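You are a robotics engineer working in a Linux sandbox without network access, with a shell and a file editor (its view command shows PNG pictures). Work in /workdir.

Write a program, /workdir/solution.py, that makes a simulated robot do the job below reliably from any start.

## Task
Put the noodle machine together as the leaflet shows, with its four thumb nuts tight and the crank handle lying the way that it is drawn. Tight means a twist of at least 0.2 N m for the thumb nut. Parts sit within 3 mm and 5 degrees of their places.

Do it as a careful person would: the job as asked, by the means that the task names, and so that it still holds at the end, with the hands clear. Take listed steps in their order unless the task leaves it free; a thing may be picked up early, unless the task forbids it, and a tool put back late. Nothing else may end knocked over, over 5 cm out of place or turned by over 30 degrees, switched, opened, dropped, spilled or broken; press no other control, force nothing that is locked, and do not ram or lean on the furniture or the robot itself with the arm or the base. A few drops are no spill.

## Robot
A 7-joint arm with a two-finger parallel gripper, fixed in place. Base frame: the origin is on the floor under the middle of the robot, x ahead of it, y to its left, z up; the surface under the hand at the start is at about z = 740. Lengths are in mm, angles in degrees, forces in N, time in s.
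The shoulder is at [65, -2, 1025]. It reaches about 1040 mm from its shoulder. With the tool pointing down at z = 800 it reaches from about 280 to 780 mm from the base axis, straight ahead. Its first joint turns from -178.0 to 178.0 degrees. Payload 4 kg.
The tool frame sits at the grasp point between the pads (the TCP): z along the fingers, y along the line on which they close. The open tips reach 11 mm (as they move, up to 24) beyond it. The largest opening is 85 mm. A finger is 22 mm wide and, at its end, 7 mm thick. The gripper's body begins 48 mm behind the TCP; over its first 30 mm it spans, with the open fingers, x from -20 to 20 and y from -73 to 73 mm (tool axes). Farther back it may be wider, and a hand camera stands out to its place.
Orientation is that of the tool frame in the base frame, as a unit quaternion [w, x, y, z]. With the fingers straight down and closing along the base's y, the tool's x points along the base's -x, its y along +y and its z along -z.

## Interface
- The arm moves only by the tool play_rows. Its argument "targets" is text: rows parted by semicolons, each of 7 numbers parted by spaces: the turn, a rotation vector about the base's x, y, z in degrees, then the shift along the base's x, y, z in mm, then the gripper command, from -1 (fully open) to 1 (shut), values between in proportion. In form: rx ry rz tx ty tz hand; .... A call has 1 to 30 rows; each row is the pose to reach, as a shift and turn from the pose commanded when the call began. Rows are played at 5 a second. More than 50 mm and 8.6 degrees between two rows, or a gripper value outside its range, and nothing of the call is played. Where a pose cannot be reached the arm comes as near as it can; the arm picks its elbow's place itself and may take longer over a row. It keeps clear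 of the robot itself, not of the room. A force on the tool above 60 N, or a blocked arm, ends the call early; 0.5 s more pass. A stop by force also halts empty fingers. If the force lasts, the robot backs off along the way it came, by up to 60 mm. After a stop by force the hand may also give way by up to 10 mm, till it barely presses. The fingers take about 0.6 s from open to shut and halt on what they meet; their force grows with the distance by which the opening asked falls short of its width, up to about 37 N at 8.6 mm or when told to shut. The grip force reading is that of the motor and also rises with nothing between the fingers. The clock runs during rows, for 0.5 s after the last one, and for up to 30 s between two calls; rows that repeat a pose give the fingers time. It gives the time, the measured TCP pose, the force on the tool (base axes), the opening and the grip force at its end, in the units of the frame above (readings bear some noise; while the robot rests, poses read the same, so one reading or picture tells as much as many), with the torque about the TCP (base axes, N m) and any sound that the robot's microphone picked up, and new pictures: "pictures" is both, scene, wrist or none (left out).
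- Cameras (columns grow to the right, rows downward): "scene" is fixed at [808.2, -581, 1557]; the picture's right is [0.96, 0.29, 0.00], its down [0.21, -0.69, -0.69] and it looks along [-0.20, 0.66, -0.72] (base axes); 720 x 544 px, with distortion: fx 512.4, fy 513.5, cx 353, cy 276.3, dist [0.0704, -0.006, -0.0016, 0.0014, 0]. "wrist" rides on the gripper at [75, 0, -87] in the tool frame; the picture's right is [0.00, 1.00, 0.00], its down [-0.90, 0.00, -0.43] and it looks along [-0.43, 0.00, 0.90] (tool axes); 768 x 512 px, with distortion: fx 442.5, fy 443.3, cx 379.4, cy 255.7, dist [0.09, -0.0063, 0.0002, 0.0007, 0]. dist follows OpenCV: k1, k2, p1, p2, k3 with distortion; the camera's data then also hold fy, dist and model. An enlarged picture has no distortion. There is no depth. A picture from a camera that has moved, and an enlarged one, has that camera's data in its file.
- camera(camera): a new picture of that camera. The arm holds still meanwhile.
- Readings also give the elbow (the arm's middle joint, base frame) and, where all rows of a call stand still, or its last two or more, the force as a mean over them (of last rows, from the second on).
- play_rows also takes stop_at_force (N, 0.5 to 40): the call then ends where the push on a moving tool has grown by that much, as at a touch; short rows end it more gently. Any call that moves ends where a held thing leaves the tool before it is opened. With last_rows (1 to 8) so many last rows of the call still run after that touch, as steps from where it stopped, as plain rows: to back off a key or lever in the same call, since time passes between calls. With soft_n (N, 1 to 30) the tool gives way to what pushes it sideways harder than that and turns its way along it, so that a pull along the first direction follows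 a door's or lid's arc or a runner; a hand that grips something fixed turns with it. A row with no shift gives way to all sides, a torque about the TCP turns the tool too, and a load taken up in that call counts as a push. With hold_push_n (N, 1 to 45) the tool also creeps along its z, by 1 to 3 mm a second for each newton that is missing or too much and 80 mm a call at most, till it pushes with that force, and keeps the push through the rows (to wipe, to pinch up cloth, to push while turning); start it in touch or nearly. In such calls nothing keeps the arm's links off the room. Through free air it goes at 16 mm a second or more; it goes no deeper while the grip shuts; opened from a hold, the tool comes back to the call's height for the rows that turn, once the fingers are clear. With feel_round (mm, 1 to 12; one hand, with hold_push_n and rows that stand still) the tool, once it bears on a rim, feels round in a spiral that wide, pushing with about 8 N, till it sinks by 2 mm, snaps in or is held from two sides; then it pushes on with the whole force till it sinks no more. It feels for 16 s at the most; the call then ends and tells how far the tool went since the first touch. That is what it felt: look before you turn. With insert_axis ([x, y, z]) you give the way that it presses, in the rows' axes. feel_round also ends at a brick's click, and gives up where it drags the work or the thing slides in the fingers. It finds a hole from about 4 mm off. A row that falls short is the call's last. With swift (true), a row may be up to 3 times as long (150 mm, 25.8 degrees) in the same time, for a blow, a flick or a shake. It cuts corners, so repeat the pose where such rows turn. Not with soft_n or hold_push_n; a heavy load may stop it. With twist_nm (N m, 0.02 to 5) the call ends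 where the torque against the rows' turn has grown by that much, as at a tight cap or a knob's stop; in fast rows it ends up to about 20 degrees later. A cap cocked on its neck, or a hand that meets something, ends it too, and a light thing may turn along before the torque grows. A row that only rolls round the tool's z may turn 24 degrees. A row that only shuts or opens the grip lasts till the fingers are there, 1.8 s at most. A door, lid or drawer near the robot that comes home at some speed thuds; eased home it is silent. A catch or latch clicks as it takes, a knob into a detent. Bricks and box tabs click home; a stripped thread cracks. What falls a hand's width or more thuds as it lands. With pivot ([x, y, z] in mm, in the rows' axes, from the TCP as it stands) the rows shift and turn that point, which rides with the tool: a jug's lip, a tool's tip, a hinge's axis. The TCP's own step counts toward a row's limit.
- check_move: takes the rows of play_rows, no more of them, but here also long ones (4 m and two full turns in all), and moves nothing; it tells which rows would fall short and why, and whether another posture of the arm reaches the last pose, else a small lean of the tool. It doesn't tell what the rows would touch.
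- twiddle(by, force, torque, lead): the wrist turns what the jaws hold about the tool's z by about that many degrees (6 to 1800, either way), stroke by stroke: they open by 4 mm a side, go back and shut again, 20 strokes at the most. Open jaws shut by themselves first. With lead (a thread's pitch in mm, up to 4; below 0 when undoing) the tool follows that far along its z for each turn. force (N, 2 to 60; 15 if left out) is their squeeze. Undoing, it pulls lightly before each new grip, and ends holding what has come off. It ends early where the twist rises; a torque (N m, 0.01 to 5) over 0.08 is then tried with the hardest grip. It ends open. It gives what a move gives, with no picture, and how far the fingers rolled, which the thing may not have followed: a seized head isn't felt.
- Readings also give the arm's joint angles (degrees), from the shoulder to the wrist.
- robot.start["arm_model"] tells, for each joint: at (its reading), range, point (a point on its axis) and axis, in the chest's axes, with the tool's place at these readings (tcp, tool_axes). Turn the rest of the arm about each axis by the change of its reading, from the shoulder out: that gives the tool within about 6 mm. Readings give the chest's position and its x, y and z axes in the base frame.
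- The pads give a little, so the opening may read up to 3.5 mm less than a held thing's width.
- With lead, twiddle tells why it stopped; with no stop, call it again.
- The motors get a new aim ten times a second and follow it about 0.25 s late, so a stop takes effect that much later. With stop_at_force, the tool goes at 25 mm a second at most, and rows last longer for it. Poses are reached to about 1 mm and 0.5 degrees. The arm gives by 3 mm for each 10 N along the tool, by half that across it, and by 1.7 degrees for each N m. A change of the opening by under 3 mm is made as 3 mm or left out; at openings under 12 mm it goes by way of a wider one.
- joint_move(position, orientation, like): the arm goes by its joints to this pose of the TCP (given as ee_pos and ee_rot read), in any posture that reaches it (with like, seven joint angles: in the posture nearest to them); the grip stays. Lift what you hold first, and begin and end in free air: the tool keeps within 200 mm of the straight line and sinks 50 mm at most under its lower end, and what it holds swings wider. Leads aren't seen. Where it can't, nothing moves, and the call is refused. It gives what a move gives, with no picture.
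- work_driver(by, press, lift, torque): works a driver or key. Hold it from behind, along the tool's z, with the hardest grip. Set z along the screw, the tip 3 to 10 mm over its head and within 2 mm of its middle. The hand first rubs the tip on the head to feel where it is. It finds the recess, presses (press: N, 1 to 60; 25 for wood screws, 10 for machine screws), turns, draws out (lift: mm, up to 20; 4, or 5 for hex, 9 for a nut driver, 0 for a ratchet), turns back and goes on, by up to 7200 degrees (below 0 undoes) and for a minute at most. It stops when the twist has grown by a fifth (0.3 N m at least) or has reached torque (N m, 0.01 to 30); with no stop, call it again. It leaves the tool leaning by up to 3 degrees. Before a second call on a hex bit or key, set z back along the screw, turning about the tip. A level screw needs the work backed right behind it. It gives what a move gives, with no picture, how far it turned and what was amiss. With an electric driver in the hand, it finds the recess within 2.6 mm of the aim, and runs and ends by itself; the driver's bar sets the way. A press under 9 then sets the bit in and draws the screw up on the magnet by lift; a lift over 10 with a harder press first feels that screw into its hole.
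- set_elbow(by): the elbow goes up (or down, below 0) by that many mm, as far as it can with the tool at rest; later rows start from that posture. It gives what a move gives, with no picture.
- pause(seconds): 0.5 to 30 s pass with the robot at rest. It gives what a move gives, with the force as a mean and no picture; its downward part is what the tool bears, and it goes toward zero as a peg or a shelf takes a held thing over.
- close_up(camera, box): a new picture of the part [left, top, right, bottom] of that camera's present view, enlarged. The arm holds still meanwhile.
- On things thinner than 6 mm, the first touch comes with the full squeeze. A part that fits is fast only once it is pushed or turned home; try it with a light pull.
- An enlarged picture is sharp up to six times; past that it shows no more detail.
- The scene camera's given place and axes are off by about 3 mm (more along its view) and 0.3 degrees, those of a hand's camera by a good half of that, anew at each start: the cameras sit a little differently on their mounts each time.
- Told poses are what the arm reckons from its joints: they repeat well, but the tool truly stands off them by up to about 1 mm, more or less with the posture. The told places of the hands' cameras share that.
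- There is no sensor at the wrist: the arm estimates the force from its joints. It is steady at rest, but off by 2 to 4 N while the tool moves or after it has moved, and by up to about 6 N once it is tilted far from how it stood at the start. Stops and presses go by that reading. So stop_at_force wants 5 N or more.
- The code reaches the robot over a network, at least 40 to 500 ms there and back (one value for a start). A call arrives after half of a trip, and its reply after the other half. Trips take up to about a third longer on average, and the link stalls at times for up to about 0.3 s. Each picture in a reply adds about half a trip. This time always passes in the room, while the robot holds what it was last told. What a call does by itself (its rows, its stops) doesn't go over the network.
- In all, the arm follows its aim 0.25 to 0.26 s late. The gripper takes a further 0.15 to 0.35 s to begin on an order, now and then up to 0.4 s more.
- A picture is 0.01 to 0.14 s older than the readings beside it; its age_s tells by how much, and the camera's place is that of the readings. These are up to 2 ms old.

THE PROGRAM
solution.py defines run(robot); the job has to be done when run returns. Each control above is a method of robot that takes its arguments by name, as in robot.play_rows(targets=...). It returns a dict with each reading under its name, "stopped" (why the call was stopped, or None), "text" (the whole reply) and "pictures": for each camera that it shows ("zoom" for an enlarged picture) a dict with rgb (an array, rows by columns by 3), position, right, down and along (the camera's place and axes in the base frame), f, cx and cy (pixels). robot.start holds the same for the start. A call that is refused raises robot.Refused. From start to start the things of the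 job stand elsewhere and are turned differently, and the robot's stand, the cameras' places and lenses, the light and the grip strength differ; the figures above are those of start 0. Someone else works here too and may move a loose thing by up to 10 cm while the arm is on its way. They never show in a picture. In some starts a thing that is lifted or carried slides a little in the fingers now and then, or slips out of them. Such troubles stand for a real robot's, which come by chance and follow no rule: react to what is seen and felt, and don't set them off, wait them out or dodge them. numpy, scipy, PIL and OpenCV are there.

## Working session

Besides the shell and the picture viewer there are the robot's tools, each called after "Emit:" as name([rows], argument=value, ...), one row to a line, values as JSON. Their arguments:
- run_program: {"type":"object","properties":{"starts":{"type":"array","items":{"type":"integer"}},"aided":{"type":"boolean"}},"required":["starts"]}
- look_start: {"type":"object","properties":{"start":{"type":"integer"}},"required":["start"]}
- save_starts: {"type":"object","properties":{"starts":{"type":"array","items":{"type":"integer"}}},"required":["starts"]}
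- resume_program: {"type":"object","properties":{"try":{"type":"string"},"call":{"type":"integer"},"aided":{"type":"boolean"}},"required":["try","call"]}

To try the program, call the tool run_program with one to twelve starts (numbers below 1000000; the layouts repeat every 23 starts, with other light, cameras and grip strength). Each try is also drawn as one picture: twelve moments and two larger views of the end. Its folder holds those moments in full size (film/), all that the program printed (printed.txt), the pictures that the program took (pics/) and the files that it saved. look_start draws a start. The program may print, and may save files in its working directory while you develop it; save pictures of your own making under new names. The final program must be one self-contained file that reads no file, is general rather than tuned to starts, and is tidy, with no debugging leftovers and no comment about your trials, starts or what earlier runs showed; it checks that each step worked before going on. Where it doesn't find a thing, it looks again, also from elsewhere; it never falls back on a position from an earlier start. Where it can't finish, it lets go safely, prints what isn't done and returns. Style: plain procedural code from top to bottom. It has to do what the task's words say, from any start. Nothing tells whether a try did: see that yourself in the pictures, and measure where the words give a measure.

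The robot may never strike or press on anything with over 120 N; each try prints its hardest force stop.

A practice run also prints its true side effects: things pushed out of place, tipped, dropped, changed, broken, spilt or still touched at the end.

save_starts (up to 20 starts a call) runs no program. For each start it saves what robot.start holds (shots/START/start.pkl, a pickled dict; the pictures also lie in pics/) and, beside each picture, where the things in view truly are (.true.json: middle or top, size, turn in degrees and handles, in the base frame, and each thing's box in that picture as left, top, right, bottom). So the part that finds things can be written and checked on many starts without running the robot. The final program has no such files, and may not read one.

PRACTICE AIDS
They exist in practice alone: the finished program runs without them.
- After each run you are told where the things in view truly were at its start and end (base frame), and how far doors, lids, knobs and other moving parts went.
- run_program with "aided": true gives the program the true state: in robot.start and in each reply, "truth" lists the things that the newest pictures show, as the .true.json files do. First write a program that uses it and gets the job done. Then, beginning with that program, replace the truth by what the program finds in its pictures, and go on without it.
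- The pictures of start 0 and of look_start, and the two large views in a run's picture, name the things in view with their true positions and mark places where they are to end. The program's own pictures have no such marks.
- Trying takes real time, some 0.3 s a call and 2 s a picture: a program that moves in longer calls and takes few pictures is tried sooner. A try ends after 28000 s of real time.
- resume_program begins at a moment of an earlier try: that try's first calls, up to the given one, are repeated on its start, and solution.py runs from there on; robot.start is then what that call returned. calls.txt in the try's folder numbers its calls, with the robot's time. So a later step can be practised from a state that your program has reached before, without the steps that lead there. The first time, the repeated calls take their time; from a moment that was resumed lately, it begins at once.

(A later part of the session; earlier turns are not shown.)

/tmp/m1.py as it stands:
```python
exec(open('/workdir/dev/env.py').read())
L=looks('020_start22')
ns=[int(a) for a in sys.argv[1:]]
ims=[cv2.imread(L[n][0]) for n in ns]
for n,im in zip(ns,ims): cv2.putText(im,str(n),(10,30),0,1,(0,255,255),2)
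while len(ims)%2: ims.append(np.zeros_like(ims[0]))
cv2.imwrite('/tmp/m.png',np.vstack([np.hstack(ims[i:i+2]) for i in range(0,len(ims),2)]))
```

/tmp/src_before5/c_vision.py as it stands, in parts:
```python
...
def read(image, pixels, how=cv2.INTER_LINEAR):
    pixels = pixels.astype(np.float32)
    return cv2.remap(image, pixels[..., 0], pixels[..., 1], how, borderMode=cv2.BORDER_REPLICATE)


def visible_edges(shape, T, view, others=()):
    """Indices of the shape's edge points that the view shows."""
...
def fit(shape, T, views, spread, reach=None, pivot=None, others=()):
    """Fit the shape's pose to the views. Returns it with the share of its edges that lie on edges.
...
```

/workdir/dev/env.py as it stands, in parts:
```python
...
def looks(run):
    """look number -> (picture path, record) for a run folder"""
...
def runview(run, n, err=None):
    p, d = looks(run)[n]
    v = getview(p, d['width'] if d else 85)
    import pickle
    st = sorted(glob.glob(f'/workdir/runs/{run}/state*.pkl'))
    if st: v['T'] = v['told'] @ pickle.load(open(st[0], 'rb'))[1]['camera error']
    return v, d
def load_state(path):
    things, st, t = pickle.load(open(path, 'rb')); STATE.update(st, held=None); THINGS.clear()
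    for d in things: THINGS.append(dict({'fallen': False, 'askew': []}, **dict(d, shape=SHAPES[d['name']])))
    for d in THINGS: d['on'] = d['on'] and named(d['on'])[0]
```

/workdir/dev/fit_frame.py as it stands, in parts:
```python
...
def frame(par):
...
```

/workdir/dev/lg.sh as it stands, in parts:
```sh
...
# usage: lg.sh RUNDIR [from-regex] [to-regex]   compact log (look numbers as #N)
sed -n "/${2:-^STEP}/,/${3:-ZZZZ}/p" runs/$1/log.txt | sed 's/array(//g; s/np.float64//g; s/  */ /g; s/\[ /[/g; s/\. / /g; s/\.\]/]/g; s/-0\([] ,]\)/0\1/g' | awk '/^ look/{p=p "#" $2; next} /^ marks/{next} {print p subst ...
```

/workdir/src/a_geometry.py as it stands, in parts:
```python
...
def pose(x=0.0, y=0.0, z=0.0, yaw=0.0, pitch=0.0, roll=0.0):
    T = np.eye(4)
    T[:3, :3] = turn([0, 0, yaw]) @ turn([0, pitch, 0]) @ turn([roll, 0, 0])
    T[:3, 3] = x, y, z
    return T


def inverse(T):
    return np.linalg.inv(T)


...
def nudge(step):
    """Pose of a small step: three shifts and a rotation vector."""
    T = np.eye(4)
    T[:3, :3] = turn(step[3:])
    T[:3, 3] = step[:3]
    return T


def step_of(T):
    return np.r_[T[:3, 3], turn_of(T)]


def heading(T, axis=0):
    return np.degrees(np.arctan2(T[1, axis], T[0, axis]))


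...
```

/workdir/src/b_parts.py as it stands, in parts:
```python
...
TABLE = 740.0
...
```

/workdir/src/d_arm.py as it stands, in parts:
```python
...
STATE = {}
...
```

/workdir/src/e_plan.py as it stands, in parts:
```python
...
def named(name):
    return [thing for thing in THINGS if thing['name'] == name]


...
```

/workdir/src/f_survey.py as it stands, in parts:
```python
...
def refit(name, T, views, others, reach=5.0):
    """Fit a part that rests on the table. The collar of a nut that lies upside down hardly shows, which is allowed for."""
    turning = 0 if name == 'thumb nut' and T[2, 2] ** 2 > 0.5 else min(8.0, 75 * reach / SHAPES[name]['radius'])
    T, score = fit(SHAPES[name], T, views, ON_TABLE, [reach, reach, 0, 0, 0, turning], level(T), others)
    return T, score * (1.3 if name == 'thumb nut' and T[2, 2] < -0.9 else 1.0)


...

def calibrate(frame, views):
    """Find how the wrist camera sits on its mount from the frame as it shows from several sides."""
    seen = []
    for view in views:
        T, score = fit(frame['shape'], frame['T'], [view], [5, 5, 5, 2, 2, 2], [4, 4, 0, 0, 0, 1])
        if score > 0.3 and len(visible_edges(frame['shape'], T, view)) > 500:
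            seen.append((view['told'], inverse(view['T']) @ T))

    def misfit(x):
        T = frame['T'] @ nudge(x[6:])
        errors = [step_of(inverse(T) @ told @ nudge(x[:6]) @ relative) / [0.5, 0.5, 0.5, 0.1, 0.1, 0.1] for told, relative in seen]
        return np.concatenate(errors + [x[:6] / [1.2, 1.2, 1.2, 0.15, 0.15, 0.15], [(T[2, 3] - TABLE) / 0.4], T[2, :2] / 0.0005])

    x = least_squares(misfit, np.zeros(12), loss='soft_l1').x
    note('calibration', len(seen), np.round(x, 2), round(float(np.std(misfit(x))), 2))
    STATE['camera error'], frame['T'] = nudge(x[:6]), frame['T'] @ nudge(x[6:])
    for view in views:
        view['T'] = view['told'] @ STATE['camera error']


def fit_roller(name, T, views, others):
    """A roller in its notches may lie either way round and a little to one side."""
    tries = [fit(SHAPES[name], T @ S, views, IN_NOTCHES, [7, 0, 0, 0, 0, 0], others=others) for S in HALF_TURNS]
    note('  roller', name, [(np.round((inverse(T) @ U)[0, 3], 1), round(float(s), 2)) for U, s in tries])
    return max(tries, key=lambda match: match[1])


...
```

View /tmp/m.png

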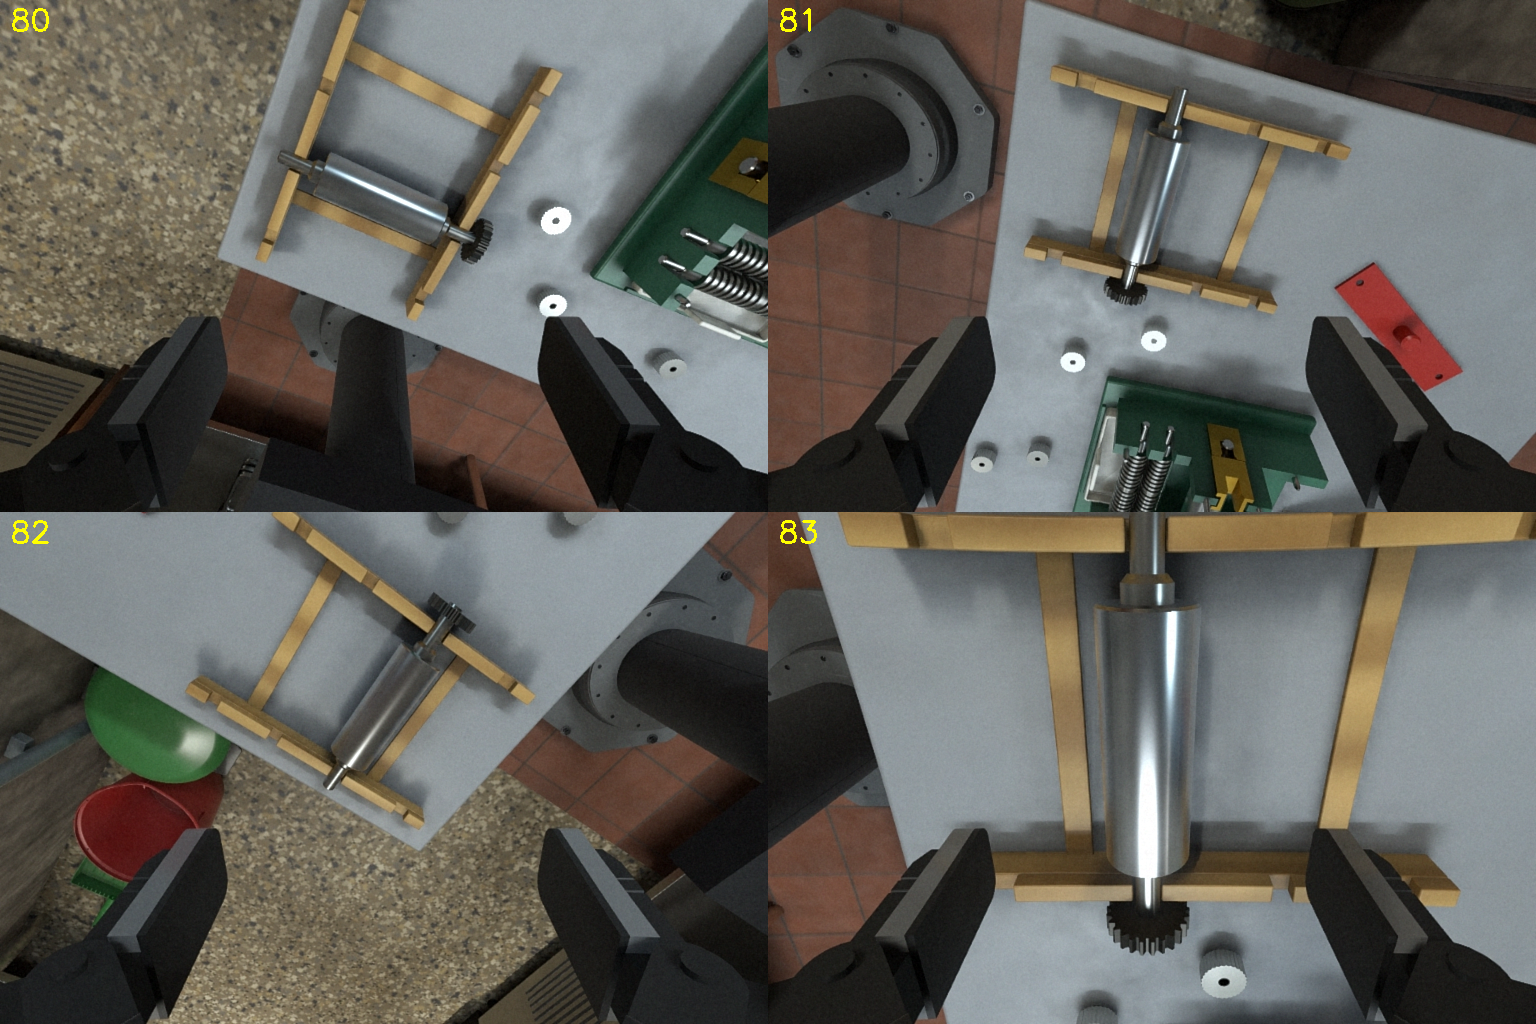

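```bash
cd /workdir && export OMP_NUM_THREADS=1 OPENBLAS_NUM_THREADS=1; sed -n 366,525p runs/020_start22/log.txt | sed 's/array(//g; s/np.float64//g; s/  */ /g; s/\[ /[/g; s/\. / /g; s/\.\]/]/g; s/-0\([] ,]\)/0\1/g' | awk '/^ look/{p=p "#" $2; next} /^ marks/{next} /^ load/{next} /^ frame/{next} /^ twiddle/{next} {print p substr($0,1,230); p=""}'
```

```text
STEP thumb nut (-75, 24.5, 121) staging False cost 0.0 drop 0 opening 45 width 25.3 lean 0 [530 39 740] [0 0 1] -> [0 0 1] t=952
#106 rival [-1.4 -1.4 0 ] [0 0 1] 0.39
 sight thumb nut [-1.3 -1.4 0 0 0 -0.1] 0.39
 down False [-0.3 1.4 0.3 -0.3 -0.2 0 ]
 closed 25.2 43.7 [0.1 0.6 -0.3 0.1 0.1 0 ] [-1.6, -1.5, -2.1] t=966.0
#107 gripped [-0.5 -0.8 0.3 -0.1 -0.1 0 ] 0.49
 low route: 20 steps, rise 0, heights [40, 40, 55, 61, 58, 133, 182]
 drive stopped in row 14: the held thing left the tool; the commanded pose is now the measured one [141.7 9.8] [11 58 13 59 -12 64 -67]
 SLIPPED 0.0 25.2 [694 64 798] t=969.4 False
TROUBLE Trouble('the thumb nut slipped out of the fingers') t=969 
#108#109#110 review frame [-1.2 -0.2 -0.2 0 0 0.1] 0.32
 review cradle [0.7 1 -0.3 0 0 -0.1] 0.41
 review finger guard [0.6 -0.2 -0.2 0 0 0.1] 0.39
 review thumb nut [0.8 -0.6 0 0 0 0 ] 0.26
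 fallen thumb nut [(0.49, 667, 36, 751, 0.8, 'askew'), (0.47, 667, 38, 753, -0.8, 'askew'), (0.47, 667, 38, 753, -0.8, 'askew'), (0.43, 600, 87, 749, 1.0, 'askew'), (0.42, 600, 87, 749, 1.0, 'askew')]
 fallen thumb nut [(0.43, 600, 87, 749, 1.0, 'askew'), (0.42, 600, 87, 749, 1.0, 'askew'), (0.42, 517, -109, 747, 1.0, 'table'), (0.42, 600, 86, 749, 1.0, 'askew'), (0.41, 600, 86, 749, 1.0, 'askew')]
#111#112#113#114#115#116 find thumb nut [(604, 87, 0, 0.38), (518, -108, 0, 0.33), (727, -694, 0, 0.29), (518, -108, 180, 0.26), (605, 87, -180, 0.26), (712, -686, 0, 0.23)]
#117 closely thumb nut [604 87 747] 1.0 wide 0.38 zoom 0.35 (512, 768, 3) (1777.6, 1777.6, 369.7, 477.9)
STEP thumb nut (-75, 24.5, 121) staging False cost 0.0 drop 0 opening 45 width 25.3 lean 0 [604 86 740] [0 0 1] -> [0 0 1] t=1018
#118 rival [-1.2 -1.1 0.1] [0 0 1] 0.41
 rival [-1.3 0.5 0.1] [0 0 -1] 0.22
 sight thumb nut [-1.2 -1.1 0 0 0 0.2] 0.41
 down False [0.2 -0.1 0.8 0.1 0.2 0.3]
 closed 25.6 44.1 [-0.4 0.3 -0.1 0.2 0 0.1] [-1.0, -1.0, -1.5] t=1032.5
#119 gripped [0.2 -0.2 0.1 -0.2 0 -0.1] 0.52
 low route: 22 steps, rise 0, heights [40, 40, 40, 40, 40, 86, 161, 181]
 drive stopped in row 13: the held thing left the tool; the commanded pose is now the measured one [180.9 65 ] [9 57 -1 64 1 59 -14]
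 SLIPPED 0.0 25.6 [672 104 781] t=1035.9 False
TROUBLE Trouble('the thumb nut slipped out of the fingers') t=1036 
#120#121#122 review cradle [-0.2 0.1 -0.5 0 0 -0.1] 0.43
 review finger guard [-0.1 0.2 -0.3 0 0 -0.2] 0.39
 review thumb nut [-0.5 -0.5 -0.2 -0.7 1.4 1 ] 0.36
 fallen thumb nut [(0.45, 649, 104, 748, 1.0, 'askew'), (0.44, 649, 104, 748, 1.0, 'askew'), (0.44, 649, 104, 748, 1.0, 'askew'), (0.44, 648, 104, 749, 1.0, 'askew'), (0.36, 649, 105, 747, -1.0, 'table')]
STEP thumb nut (-75, 24.5, 121) staging True cost 1.3 drop 0 opening 45 width 25.3 lean 24 [562 -660 740] [0 0 1] -> [0 0 1] t=1049
#123 rival [-2.3 1.4 0 ] [0 0 1] 0.34
 sight thumb nut [-2.3 1.4 0 0 0 -0.2] 0.34
 down False [1.5 -0.9 -2.9 0.2 0.2 -0.1]
 closed 21.2 43.0 [4 0.2 -5.4 0 0 0.1] [-2.3, 3.3, 13.0] t=1073.4
TROUBLE Trouble('the fingers missed the thumb nut') t=1075 
#124#125#126 review feed chute [0 0.8 0 0 0 -0.2] 0.42
 fallen thumb nut [(0.45, 700, -780, 754, -0.6, 'askew'), (0.4, 689, -780, 759, -0.6, 'askew'), (0.4, 693, -779, 752, 0.6, 'askew'), (0.39, 693, -779, 752, 0.6, 'askew'), (0.37, 558, -878, 747, -1.0, 'table')]
#127#128#129#130#131#132 find thumb nut [(559, -671, 180, 0.42), (518, -108, 0, 0.38), (560, -669, 0, 0.36), (562, -678, 103, 0.32), (728, -695, 0, 0.29), (518, -110, 180, 0.22)]
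#133 closely thumb nut [559 -671 747] -1.0 wide 0.07 zoom 0.05 (512, 768, 3) (1776.9, 1776.9, 377.7, 560.9)
#134 closely thumb nut [518 -108 747] 1.0 wide 0.42 zoom 0.43 (512, 768, 3) (1777.6, 1777.6, 373.8, 469.8)
STEP thumb nut (-75, 24.5, 121) staging False cost 0.0 drop 0 opening 45 width 25.3 lean 0 [518 -108 740] [0 0 1] -> [0 0 1] t=1122
#135 rival [-1.1 -1 0.1] [0 0 1] 0.31
 rival [-79.5 -48.9 5.2] [-1 0 0] 0.1
 rival [-1.3 0.6 0.1] [0 0 -1] 0.15
 sight thumb nut [-1.2 -1 0 0 0 0.2] 0.31
 down False [0.4 0.5 0.2 0 -0.2 -0.1]
 closed 25.6 43.5 [-0.4 0.1 -0.5 0.2 0.2 -0.1] [-1.8, -1.6, -1.7] t=1136.4
#136 gripped [0.3 -0.5 0.5 -0.2 -0.2 0.1] 0.58
 low route: 29 steps, rise 0, heights [41, 41, 41, 41, 41, 41, 57, 64, 124, 182]
#137#138 placed True [-0.2 0.2 6.7] [-0.7, -0.9, -0.1]
#139 check [-0.1 0.2 0 0 0 0 ] 0.54 misfit 0.09
STEP thumb nut (75, -24.5, 121) staging True cost 0.5 drop 0 opening 45 width 25.3 lean 21 [667 31 745] [-0.6 0 0.8] -> [0 0 1] t=1336
#140 sight thumb nut [0.1 1.5 0.7 1.2 4.7 -1.5] 0.69
STEP thumb nut (75, -24.5, 121) staging True cost 0.6 drop 0 opening 45 width 25.3 lean 47 [665 32 745] [-0.6 0 0.8] -> [0 0 1] t=1345
#141 sight thumb nut [-1.4 -0.7 -0.1 1.4 4 -0.8] 0.12
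TROUBLE Trouble('the thumb nut is not where it was') t=1356 
#142#143#144 review frame [-1.2 0.1 -0.2 0 0 0.1] 0.32
 review cradle [-0.7 -0.4 -0.8 0 0 0 ] 0.38
 review finger guard [-0.4 0.5 -0.2 0 0 0.6] 0.47
 review thumb nut [-1.2 0.9 -0.4 2.9 3 -0.4] 0.28
 fallen thumb nut [(0.46, 667, 39, 753, -0.8, 'askew'), (0.46, 648, 106, 748, 1.0, 'askew'), (0.45, 648, 106, 748, 1.0, 'askew'), (0.45, 648, 106, 748, 1.0, 'askew'), (0.45, 648, 106, 748, 1.0, 'askew')]
 fallen thumb nut [(0.46, 667, 39, 753, -0.8, 'askew'), (0.36, 668, 39, 754, -0.7, 'askew'), (0.36, 668, 39, 754, -0.7, 'askew'), (0.36, 668, 39, 755, -0.7, 'askew'), (0.35, 667, 38, 747, -1.0, 'table')]
#145#146#147#148#149#150 find thumb nut [(706, -701, 0, 0.3), (558, -670, 180, 0.27), (559, -668, 0, 0.24), (552, -675, -123, 0.24), (712, -686, 0, 0.21), (563, -677, 110, 0.2)]
#151 closely thumb nut [706 -701 747] 1.0 wide 0.24 zoom 0.26 (512, 768, 3) (1777.6, 1777.6, 361.8, 481.7)
#152 closely thumb nut [558 -670 747] -1.0 wide 0.31 zoom 0.08 (512, 768, 3) (1777.6, 1777.6, 381.7, 552.9)
#153 closely thumb nut [559 -668 747] 1.0 wide 0.30 zoom 0.36 (512, 768, 3) (1777.6, 1777.6, 373.8, 552.9)
STEP thumb nut (75, -24.5, 121) staging True cost 0.1 drop 0 opening 45 width 25.3 lean 3 [648 105 740] [0 0 1] -> [0 0 1] t=1412
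#154 sight thumb nut [0.8 -1.3 -0.1 -0.3 -3.1 -1.1] 0.6
 down False [0.2 0.4 -0.2 0 0.2 -0.1]
 closed 24.8 44.1 [0.3 -0.7 -0.9 -0.1 -0.5 -0.1] [-1.2, -2.9, -0.8] t=1431.6
#155 gripped [2.5 -0.1 -0.1 0 0 0 ] 0.49
 low route: 2 steps, rise 0, heights [40]
#156 set down True [0.6 0.1 1.7]
STEP thumb nut (75, -24.5, 121) staging False cost 0.0 drop 0 opening 45 width 25.3 lean 0 [640 96 740] [0 0 1] -> [0 0 1] t=1438
#157 rival [1.1 -2.2 0 ] [0 0 1] 0.33
 rival [1.3 -0.6 0 ] [0 0 -1] 0.18
 sight thumb nut [1.1 -2.2 0 0 0 -0.3] 0.33
 down False [0.3 0.2 -0.4 0.3 -0.2 0.1]
 closed 24.8 43.8 [-0.5 -0.5 0.5 -0.4 0.1 -0.3] [-1.5, -1.2, -1.4] t=1455.5
#158 gripped [0.7 -0.5 -0.5 0.4 -0.1 0.3] 0.47
 low route: 32 steps, rise 0, heights [61, 40, 40, 40, 40, 40, 40, 49, 52, 117, 180]
 drive stopped in row 27: the held thing left the tool; the commanded pose is now the measured one [195.4 6.9] [-6 45 23 94 -23 46 -72]
 SLIPPED 0.0 24.8 [533 -170 791] t=1461.5 False
TROUBLE Trouble('the thumb nut slipped out of the fingers') t=1462 
#159#160#161 review crank handle [0.6 -0.5 -0.1 0 0 0.1] 0.35
 fallen thumb nut [(0.44, 518, -137, 749, 1.0, 'askew'), (0.43, 518, -137, 749, 1.0, 'askew'), (0.43, 518, -137, 749, 1.0, 'askew'), (0.43, 518, -137, 749, 1.0, 'askew'), (0.35, 519, -137, 747, 1.0, 'table')]
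```

```bash
cd /workdir && export OMP_NUM_THREADS=1 OPENBLAS_NUM_THREADS=1; python3 /tmp/m1.py 87 108 109 110 113 114
```

```text
(no output)
```

View /tmp/m.png

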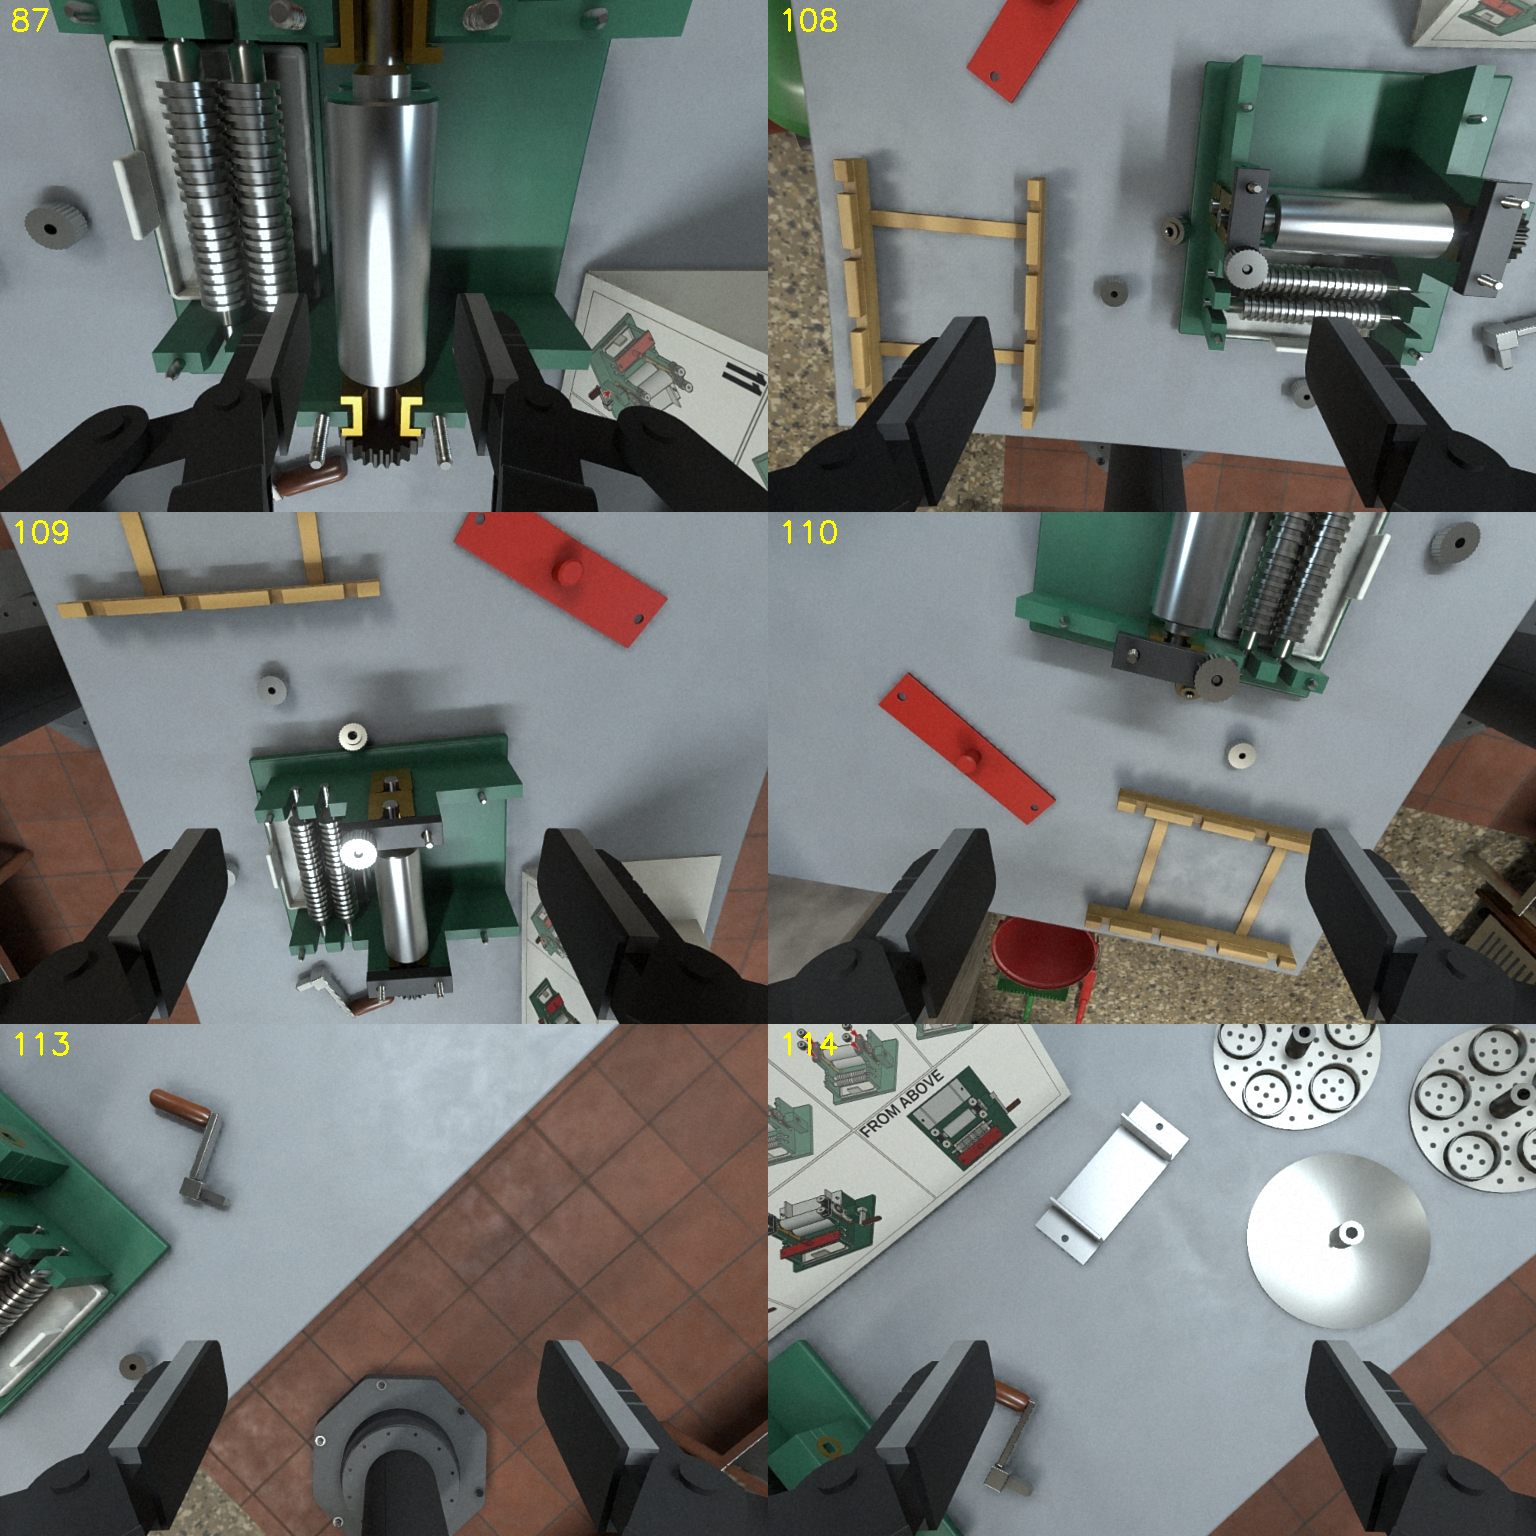

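```bash
cd /workdir && grep -h "^calibration" runs/018_*/log.txt runs/019_*/log.txt runs/020_*/log.txt | cut -c1-150; sed -n 1,39p runs/020_start22/log.txt | grep -v "^  look" | cut -c1-200; python3 - <<'EOF'
import json,glob,pickle
for s in range(23):
    th=json.load(open(glob.glob(f'/workdir/shots/{s}/pics/*scene*.true.json')[0]))['things']
    st=pickle.load(open(f'/workdir/shots/{s}/start.pkl','rb'))
    f=[t for t in th if 'frame' in t['name']][0]
    print(s,f['centre'],st['chest position'],st['chest axes'][2], st['ee_pos'])
EOF
```

```text
calibration 7 [ 0.26 -0.52 -0.31 -0.1   0.03 -0.12  0.31  0.35  0.07  0.   -0.01 -0.26] 1.45
calibration 7 [ 0.51 -0.71 -1.52 -0.13  0.1   0.09  1.18 -0.24  0.58 -0.02 -0.01 -0.1 ] 1.19
calibration 7 [ 1.02  0.95 -1.08 -0.19  0.02  0.05  0.86 -2.28  0.4  -0.04  0.01 -0.07] 1.22
calibration 7 [-0.34 -1.25 -0.3  -0.04  0.17  0.11  1.09  0.71 -0.02  0.01  0.04 -0.12] 1.41
calibration 7 [ 0.46 -0.51 -0.7  -0.04  0.05 -0.22  0.13  1.    0.4   0.01 -0.06 -0.07] 1.34
calibration 8 [ 1.67  0.94 -0.29 -0.05 -0.12  0.03 -1.33 -0.24  0.14 -0.06  0.01 -0.07] 1.51
calibration 7 [-0.5  -1.14 -0.23 -0.04  0.18  0.09  1.1   0.8  -0.02  0.    0.03 -0.05] 1.44
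calibration 7 [ 0.18 -1.14  1.66 -0.03  0.16 -0.37  1.09  1.53 -0.2  -0.   -0.01 -0.42] 1.07
calibration 8 [ 0.48  0.46  0.46 -0.   -0.14 -0.12 -0.31 -0.68 -0.51 -0.03 -0.03  0.01] 3.04
calibration 7 [-0.58  0.31 -2.67 -0.05 -0.01  0.09 -0.69  0.14  0.79 -0.01  0.01  0.24] 1.4
calibration 7 [ 0.5  -2.4  -1.13 -0.12 -0.04  0.06 -0.65 -1.72  0.   -0.07  0.07  0.05] 1.46
calibration 8 [ 1.72  1.02 -0.23 -0.04 -0.13  0.04 -1.32 -0.2   0.15 -0.05  0.   -0.07] 1.53
calibration 6 [-0.28  0.31  0.53 -0.31 -0.25  0.13 -1.96 -1.85 -0.07  0.19  0.03 -0.14] 1.97
  find frame [(704, -76, -88, 0.35), (704, -63, -88, 0.2), (703, -45, -88, 0.18), (684, -112, 92, 0.15), (705, -102, -88, 0.14)]
leaflet [ 842. -341.  740.] -87 [0.84 0.15 0.16 0.21 0.21 0.5  0.84 0.18 0.15 0.14 0.23 0.19]
calibration 6 [-0.28  0.31  0.53 -0.31 -0.25  0.13 -1.96 -1.85 -0.07  0.19  0.03 -0.14] 1.97
  find cradle [(583, 234, -90, 0.43), (593, 234, 90, 0.36), (607, 234, 90, 0.29), (583, 224, -90, 0.27), (593, 244, 90, 0.25)]
  roller smooth roller [(np.float64(0.3), 0.27), (np.float64(0.1), 0.2)]
  roller smooth roller [(np.float64(-0.1), 0.41), (np.float64(-0.3), 0.35)]
  roller ribbed roller [(np.float64(-0.1), 0.21), (np.float64(-0.1), 0.21)]
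  roller ribbed roller [(np.float64(-0.1), 0.24), (np.float64(-0.1), 0.24)]
  find catcher [(620, -439, -85, 0.45), (594, -418, 5, 0.21), (761, -536, 101, 0.19), (755, -507, 101, 0.19), (784, -529, -170, 0.14)]
  find finger guard [(841, 158, 147, 0.63), (855, 149, 147, 0.42)]
  find feed chute [(750, -525, 101, 0.47), (755, -549, 101, 0.37), (744, -494, 101, 0.3)]
  find crank handle [(591, -271, 24, 0.37)]
  find clamp bar [(492, -397, 34, 0.59), (502, -508, -1, 0.59)]
  find bearing block [(516, -302, 39, 0.47), (753, -312, 156, 0.39), (716, -248, 10, 0.39), (469, -43, 158, 0.3), (561, -654, 171, 0.16), (744, -720, 120, 0.13)]
  find thumb nut [(604, 86, 0, 0.44), (530, 39, 0, 0.38), (558, -668, 0, 0.37), (518, -108, 1, 0.35), (458, -131, 0, 0.32), (726, -694, 0, 0.3)]
  closely thumb nut [604.  86. 747.] 1.0 wide 0.34 zoom 0.36 (512, 768, 3) (1776.9, 1776.9, 377.7, 477.8)
  closely thumb nut [530.  39. 747.] 1.0 wide 0.41 zoom 0.40 (512, 768, 3) (1776.9, 1776.9, 377.7, 481.6)
  closely thumb nut [ 558. -668.  747.] 1.0 wide 0.30 zoom 0.34 (512, 768, 3) (1776.9, 1776.9, 377.7, 552.9)
  closely thumb nut [ 518. -108.  747.] 1.0 wide 0.46 zoom 0.43 (512, 768, 3) (1777.6, 1777.6, 369.7, 477.9)
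  find bearing block [(469, -44, 158, 0.23)]
0 [579.0, 223.0, 806.0] [0.1, -0.0, 1025.1] [0.0, 0.0, 1.0] [248.2, 387.1, 1051.4]
1 [590.0, 299.0, 806.0] [-0.1, -0.2, 1024.7] [0.0, 0.0, 1.0] [341.6, 288.3, 1072.9]
2 [523.0, 358.0, 806.0] [0.1, -0.1, 1024.7] [0.0, 0.0, 1.0] [139.7, 349.2, 1094.7]
3 [393.0, 411.0, 806.0] [-0.0, -0.1, 1024.7] [0.0, 0.0, 1.0] [441.1, 235.3, 1115.6]
4 [535.0, 341.0, 806.0] [-0.1, -0.2, 1024.9] [0.0, 0.0, 1.0] [149.3, 434.6, 1053.0]
5 [535.0, 270.0, 806.0] [-0.0, 0.3, 1024.9] [0.0, 0.0, 1.0] [424.0, 189.8, 1094.3]
6 [551.0, 278.0, 806.0] [0.3, 0.1, 1024.8] [0.0, 0.0, 1.0] [256.9, 381.0, 1061.7]
7 [535.0, 270.0, 806.0] [-0.0, -0.1, 1024.7] [0.0, 0.0, 1.0] [375.9, 239.8, 1132.4]
8 [575.0, 316.0, 806.0] [-0.0, -0.0, 1024.7] [0.0, 0.0, 1.0] [454.0, 278.9, 1027.6]
9 [570.0, 234.0, 806.0] [0.1, 0.1, 1024.8] [0.0, 0.0, 1.0] [429.9, -19.5, 1131.3]
10 [535.0, 411.0, 806.0] [0.1, -0.0, 1024.8] [0.0, 0.0, 1.0] [437.9, 183.4, 1081.3]
11 [606.0, 199.0, 806.0] [0.1, 0.2, 1024.9] [0.0, 0.0, 1.0] [447.8, 104.4, 1104.4]
12 [524.0, 446.0, 806.0] [0.0, 0.1, 1024.8] [0.0, 0.0, 1.0] [112.9, 358.8, 1157.1]
13 [509.0, 403.0, 806.0] [-0.1, 0.2, 1024.7] [0.0, 0.0, 1.0] [223.0, 302.7, 1137.8]
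14 [563.0, 355.0, 806.0] [0.0, 0.1, 1024.9] [0.0, 0.0, 1.0] [387.2, 183.1, 1120.2]
15 [487.0, 391.0, 806.0] [0.1, 0.1, 1024.7] [0.0, 0.0, 1.0] [450.5, 93.1, 1121.3]
16 [568.0, 395.0, 806.0] [-0.1, -0.3, 1024.9] [0.0, 0.0, 1.0] [446.6, 110.0, 1058.7]
17 [535.0, 341.0, 806.0] [0.0, 0.1, 1024.8] [0.0, 0.0, 1.0] [366.8, 86.3, 1145.3]
18 [606.0, 199.0, 806.0] [0.1, -0.1, 1024.8] [0.0, 0.0, 1.0] [426.0, 173.4, 1104.7]
19 [486.0, 333.0, 806.0] [0.1, 0.1, 1024.6] [0.0, 0.0, 1.0] [370.4, 64.1, 1154.1]
20 [452.0, 335.0, 806.0] [-0.1, -0.0, 1024.9] [0.0, 0.0, 1.0] [197.0, 320.7, 1152.0]
21 [642.0, 272.0, 806.0] [-0.0, 0.1, 1024.8] [0.0, 0.0, 1.0] [418.9, 189.7, 1049.3]
22 [689.0, -91.0, 806.0] [-0.1, -0.0, 1024.8] [0.0, 0.0, 1.0] [278.4, -253.1, 1131.3]
```

```bash
cd /workdir && export OMP_NUM_THREADS=1 OPENBLAS_NUM_THREADS=1; cat > /tmp/c2.py <<'EOF'
exec(open('/workdir/dev/env.py').read())
def note(*a): print(*a)
for run in sys.argv[1:]:
    load_state(f'/workdir/runs/{run}/state00.pkl')
    L=looks(run); frame=named('frame')[0]
    views=[runview(run,n)[0] for n in range(1,10)]
    print(run, np.round(step_of(STATE['camera error']),2), np.round(frame['T'][:3,3],1), round(heading(frame['T']),2), views[0]['lens'], views[0]['dist'], 'grain', round(views[0]['grain'],2))
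    for v in views:
        T, score = fit(frame['shape'], frame['T'], [v], [5, 5, 5, 2, 2, 2], [4, 4, 0, 0, 0, 1])
        print('  ', np.round(step_of(inverse(frame['T'])@T),2), round(score,2), len(visible_edges(frame['shape'], T, v)), 'fixed %.2f' % fit(frame['shape'], frame['T'], [v], [.01]*6)[1], np.round(v['T'][:3,3]))
EOF
python3 /tmp/c2.py 020_start22 020_start11 020_start12
```

```text
020_start22 [-0.28  0.31  0.53 -0.31 -0.25  0.13] [702.2 -73.7 740. ] -88.39 (442.5, 443.3, 379.4, 255.7) [ 0.09 -0.01  0.    0.    0.  ] grain 0.92
   [ 0.96  0.87 -0.28  0.15 -0.52 -0.03] 0.45 771 fixed 0.40 [ 452.  194. 1179.]
   [ 0.11  0.01  0.62  0.02 -0.17 -0.02] 0.49 1256 fixed 0.48 [ 510.  -77. 1178.]
   [-0.28  0.03 -0.01  0.34  0.3   0.1 ] 0.45 748 fixed 0.41 [ 434. -357. 1178.]
   [-4.42  1.54 -0.06  0.01  1.85 -0.16] 0.55 140 fixed 0.23 [ 612. -459. 1183.]
   [-0.47 -0.22  0.06  0.   -0.11  0.03] 0.51 1955 fixed 0.45 [ 755. -117. 1183.]
   [-0.99 -0.24  1.47  0.01 -0.16  0.37] 0.42 358 fixed 0.29 [ 721.  219. 1182.]
   [-2.05 -1.84 -0.43 -0.05  0.08 -0.  ] 0.48 2092 fixed 0.12 [ 690.   32. 1143.]
   [-0.26 -0.14  0.25  0.06 -0.12  0.01] 0.49 2120 fixed 0.46 [ 749.  -93. 1160.]
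   [ 1.01 -1.57  0.5  -0.18  0.07 -0.03] 0.46 2015 fixed 0.20 [ 659. -199. 1143.]
020_start11 [ 0.18 -1.14  1.66 -0.03  0.16 -0.37] [601.9 219.5 740.1] -44.98 (442.5, 443.3, 379.4, 255.7) [ 0.09 -0.01  0.    0.    0.  ] grain 0.67
   [-0.37 -0.41  0.3  -0.2   0.08 -0.11] 0.5 1212 fixed 0.49 [ 314.  357. 1177.]
   [ 0.17 -0.57 -0.05 -0.17 -0.03 -0.02] 0.49 1939 fixed 0.45 [ 496.  143. 1178.]
   [-1.01  0.54 -0.84  0.29  0.19  0.13] 0.53 931 fixed 0.47 [ 558. -139. 1178.]
   [-3.46  0.    1.13  0.05  1.13 -0.03] 0.66 59 fixed 0.41 [ 765. -143. 1182.]
   [ 0.51  0.14  0.29  0.18 -0.06  0.03] 0.52 1392 fixed 0.49 [ 730.  224. 1181.]
   [ 5.12 -1.13 -6.94  1.87 -2.68  0.32] 0.5 218 fixed 0.36 [ 541.  507. 1182.]
   [ 0.05  0.19  0.13  0.13  0.   -0.04] 0.52 2082 fixed 0.51 [ 540.  307. 1142.]
   [ 0.13  0.12 -0.17  0.15 -0.05  0.03] 0.55 2086 fixed 0.54 [ 712.  247. 1142.]
   [ 0.07 -0.14  0.03 -0.02 -0.13  0.02] 0.5 2072 fixed 0.50 [ 622.   89. 1142.]
020_start12 [ 0.48  0.46  0.46 -0.   -0.14 -0.12] [523.  465.4 739.8] -53.73 (442.5, 443.3, 379.4, 255.7) [ 0.09 -0.01  0.    0.    0.  ] grain 0.71
   [ 1.05 -0.64  1.04 -0.15 -0.79 -0.2 ] 0.41 732 fixed 0.39 [ 141.  429. 1178.]
   [ 0.12  0.41 -0.92  0.03 -0.12  0.05] 0.46 1175 fixed 0.44 [ 393.  312. 1179.]
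   [ 0.05 -0.06 -1.7  -0.21 -0.06  0.05] 0.41 818 fixed 0.34 [ 569.   84. 1178.]
   [ 2.15 -0.22  1.68  0.17 -0.17 -0.21] 0.53 98 fixed 0.36 [ 758.  167. 1183.]
   [-0.04  0.16  0.13  0.06 -0.08 -0.03] 0.45 2076 fixed 0.45 [ 571.  484. 1182.]
   [ 0.35 -0.09 -0.2  -0.07 -0.14  0.04] 0.44 534 fixed 0.43 [ 284.  660. 1182.]
   [-0.61 -0.21 -0.04 -0.23  0.08 -0.08] 0.48 2154 fixed 0.42 [ 425.  518. 1143.]
   [-0.04  0.5  -0.19  0.08 -0.1  -0.02] 0.43 2081 fixed 0.39 [ 560.  489. 1159.]
   [ 0.08  0.18 -0.65 -0.02 -0.22  0.  ] 0.46 2032 fixed 0.43 [ 587.  352. 1142.]
```

```bash
cd /workdir && export OMP_NUM_THREADS=1 OPENBLAS_NUM_THREADS=1; python3 - <<'EOF'
s=open('src/f_survey.py').read()
old=s[s.index('def calibrate(frame, views):'):s.index('def fit_roller(')]
new='''def calibrate(frame, views, reach):
    """Find how the wrist camera sits on its mount from the frame as it shows from several sides."""
    seen = []
    for view in views:
        T, score = fit(frame['shape'], frame['T'], [view], [5, 5, 5, 1, 1, 1], [reach, reach, 0, 0, 0, 1])
        count = len(visible_edges(frame['shape'], T, view))
        if score > 0.3 and count > 500:
            seen.append((view['told'], inverse(view['T']) @ T, np.sqrt(count / 1500)))

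    def misfit(x):
        T = frame['T'] @ nudge(x[6:])
        errors = [weight * step_of(inverse(T) @ told @ nudge(x[:6]) @ relative) / [0.5, 0.5, 0.5, 0.15, 0.15, 0.1]
                  for told, relative, weight in seen]
        return np.concatenate(errors + [x[:6] / [1.5, 1.5, 1.5, 0.18, 0.18, 0.18], [(T[2, 3] - TABLE) / 0.4], T[2, :2] / 0.0002])

    x = least_squares(misfit, np.zeros(12), loss='soft_l1').x
    note('calibration', len(seen), np.round(x, 2), round(float(np.std(misfit(x))), 2))
    STATE['camera error'], frame['T'] = nudge(x[:6]), frame['T'] @ nudge(x[6:])
    for view in views:
        view['T'] = view['told'] @ STATE['camera error']


'''
s=s.replace(old,new).replace("    calibrate(frame, views)\n","    for reach in (9, 4):\n        calibrate(frame, views, reach)\n")
open('src/f_survey.py','w').write(s)
EOF
cat > /tmp/c3.py <<'EOF'
exec(open('/workdir/dev/env.py').read())
def note(*a): print('   ',*a)
np.set_printoptions(suppress=True, precision=2, linewidth=200)
for run in sys.argv[1:]:
    load_state(f'/workdir/runs/{run}/state00.pkl')
    L=looks(run); frame=named('frame')[0]
    views=[runview(run,n)[0] for n in range(1,10)]
    old=[round(float(fit(frame['shape'], frame['T'], [v], [.01]*6)[1]),2) for v in views]
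    for v in views: v['T']=v['told']
    frame['T']=refit('frame',pose(*frame['T'][:2,3],TABLE,heading(frame['T'])),views[:6],[])[0]
    print(run)
    for reach in (9,4): calibrate(frame,views,reach)
    print('    old',old,'new',[round(float(fit(frame['shape'], frame['T'], [v], [.01]*6)[1]),2) for v in views])
EOF
python3 /tmp/c3.py 020_start22 020_start11 020_start12 020_start13 018_start9 & python3 /tmp/c3.py 020_start16 020_start21 018_start7 018_start8 018_start10 > /tmp/o2; wait; cat /tmp/o2
```

```text
020_start22
    calibration 7 [ 0.01  0.18  0.92 -0.51 -0.25  0.11 -2.09 -2.91  0.24 -0.03  0.02  0.03] 1.09
    calibration 7 [ 0.05  0.16  0.92 -0.52 -0.25  0.1  -0.01 -0.02 -0.   -0.   -0.    0.01] 1.09
    old [0.4, 0.48, 0.41, 0.23, 0.45, 0.29, 0.12, 0.46, 0.2] new [0.39, 0.48, 0.38, 0.34, 0.49, 0.42, 0.43, 0.48, 0.45]
020_start11
    calibration 7 [ 0.3  -1.11  1.72 -0.02  0.14 -0.36  0.54  0.61 -0.31  0.01 -0.03  0.22] 0.8
    calibration 7 [ 0.36 -1.21  1.69 -0.04  0.13 -0.35  0.01 -0.   -0.01  0.   -0.   -0.01] 0.78
    old [0.49, 0.45, 0.47, 0.41, 0.49, 0.36, 0.51, 0.54, 0.5] new [0.48, 0.45, 0.49, 0.47, 0.5, 0.37, 0.52, 0.54, 0.5]
020_start12
    calibration 8 [ 0.5   0.59  0.44 -0.01 -0.14 -0.11 -0.4  -0.68 -0.5  -0.02  0.02 -0.02] 1.64
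    calibration 8 [ 1.09  0.71  0.24 -0.01 -0.23 -0.13  0.03  0.   -0.    0.    0.   -0.  ] 0.82
    old [0.39, 0.44, 0.34, 0.36, 0.45, 0.43, 0.42, 0.39, 0.43] new [0.38, 0.45, 0.4, 0.46, 0.44, 0.42, 0.44, 0.42, 0.43]
020_start13
    calibration 7 [-0.53  0.46 -2.6  -0.04 -0.02  0.1  -0.67 -0.2   1.03 -0.02  0.01  0.11] 1.11
    calibration 7 [-0.53  0.47 -2.6  -0.04 -0.02  0.1  -0.    0.   -0.   -0.    0.    0.  ] 1.11
    old [0.44, 0.52, 0.45, 0.46, 0.54, 0.42, 0.51, 0.55, 0.51] new [0.43, 0.52, 0.45, 0.49, 0.54, 0.43, 0.53, 0.55, 0.51]
018_start9
    calibration 7 [-0.31 -1.23 -0.27 -0.04  0.16  0.13  1.1   0.61 -0.03 -0.01  0.03 -0.12] 1.01
    calibration 7 [-0.34 -1.22 -0.28 -0.04  0.17  0.13 -0.    0.01  0.    0.    0.    0.  ] 1.03
    old [0.38, 0.35, 0.33, 0.44, 0.38, 0.35, 0.4, 0.43, 0.4] new [0.38, 0.35, 0.34, 0.48, 0.39, 0.35, 0.4, 0.43, 0.41]
020_start16
    calibration 7 [ 0.57 -2.34 -1.05 -0.12 -0.05  0.06 -0.62 -1.5   0.08  0.02  0.01  0.03] 0.96
    calibration 7 [ 0.61 -2.38 -1.11 -0.12 -0.05  0.06 -0.06 -0.05  0.   -0.    0.   -0.  ] 1.04
    old [0.38, 0.44, 0.41, 0.42, 0.44, 0.43, 0.47, 0.44, 0.4] new [0.39, 0.43, 0.4, 0.42, 0.44, 0.45, 0.47, 0.43, 0.41]
020_start21
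    calibration 8 [ 1.55  0.96 -0.29 -0.06 -0.11  0.04 -1.42 -0.23  0.21  0.02  0.02 -0.09] 0.89
    calibration 8 [ 1.57  0.99 -0.28 -0.06 -0.11  0.03 -0.01 -0.    0.01 -0.    0.    0.  ] 0.9
    old [0.51, 0.49, 0.41, 0.45, 0.54, 0.58, 0.58, 0.55, 0.53] new [0.52, 0.49, 0.4, 0.42, 0.54, 0.58, 0.6, 0.55, 0.54]
018_start7
    calibration 7 [ 0.55 -0.66 -1.5  -0.13  0.1   0.1   1.14 -0.3   0.56 -0.02 -0.01 -0.09] 0.86
    calibration 7 [ 0.55 -0.67 -1.51 -0.13  0.1   0.1   0.   -0.    0.    0.   -0.    0.  ] 0.85
    old [0.45, 0.45, 0.48, 0.25, 0.51, 0.38, 0.5, 0.53, 0.48] new [0.45, 0.45, 0.49, 0.26, 0.51, 0.38, 0.5, 0.53, 0.49]
018_start8
    calibration 7 [ 1.04  1.08 -1.03 -0.18  0.02  0.05  0.87 -2.36  0.47 -0.04  0.01 -0.08] 0.9
    calibration 7 [ 1.07  1.05 -1.02 -0.19  0.02  0.04 -0.   -0.02 -0.01  0.    0.    0.  ] 0.84
    old [0.45, 0.46, 0.47, 0.51, 0.47, 0.42, 0.48, 0.5, 0.43] new [0.45, 0.46, 0.47, 0.51, 0.47, 0.4, 0.48, 0.5, 0.46]
018_start10
    calibration 7 [ 0.29 -0.43 -0.23 -0.09  0.04 -0.16  0.3   0.07  0.08 -0.02  0.01 -0.18] 0.93
    calibration 7 [ 0.3  -0.43 -0.24 -0.09  0.04 -0.17  0.    0.    0.    0.    0.    0.01] 0.94
    old [0.31, 0.41, 0.41, 0.41, 0.39, 0.36, 0.44, 0.41, 0.42] new [0.32, 0.41, 0.4, 0.4, 0.41, 0.4, 0.45, 0.41, 0.42]
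```

```bash
cd /workdir && export OMP_NUM_THREADS=1 OPENBLAS_NUM_THREADS=1; python3 /tmp/m1.py 140 141
```

```text
(no output)
```

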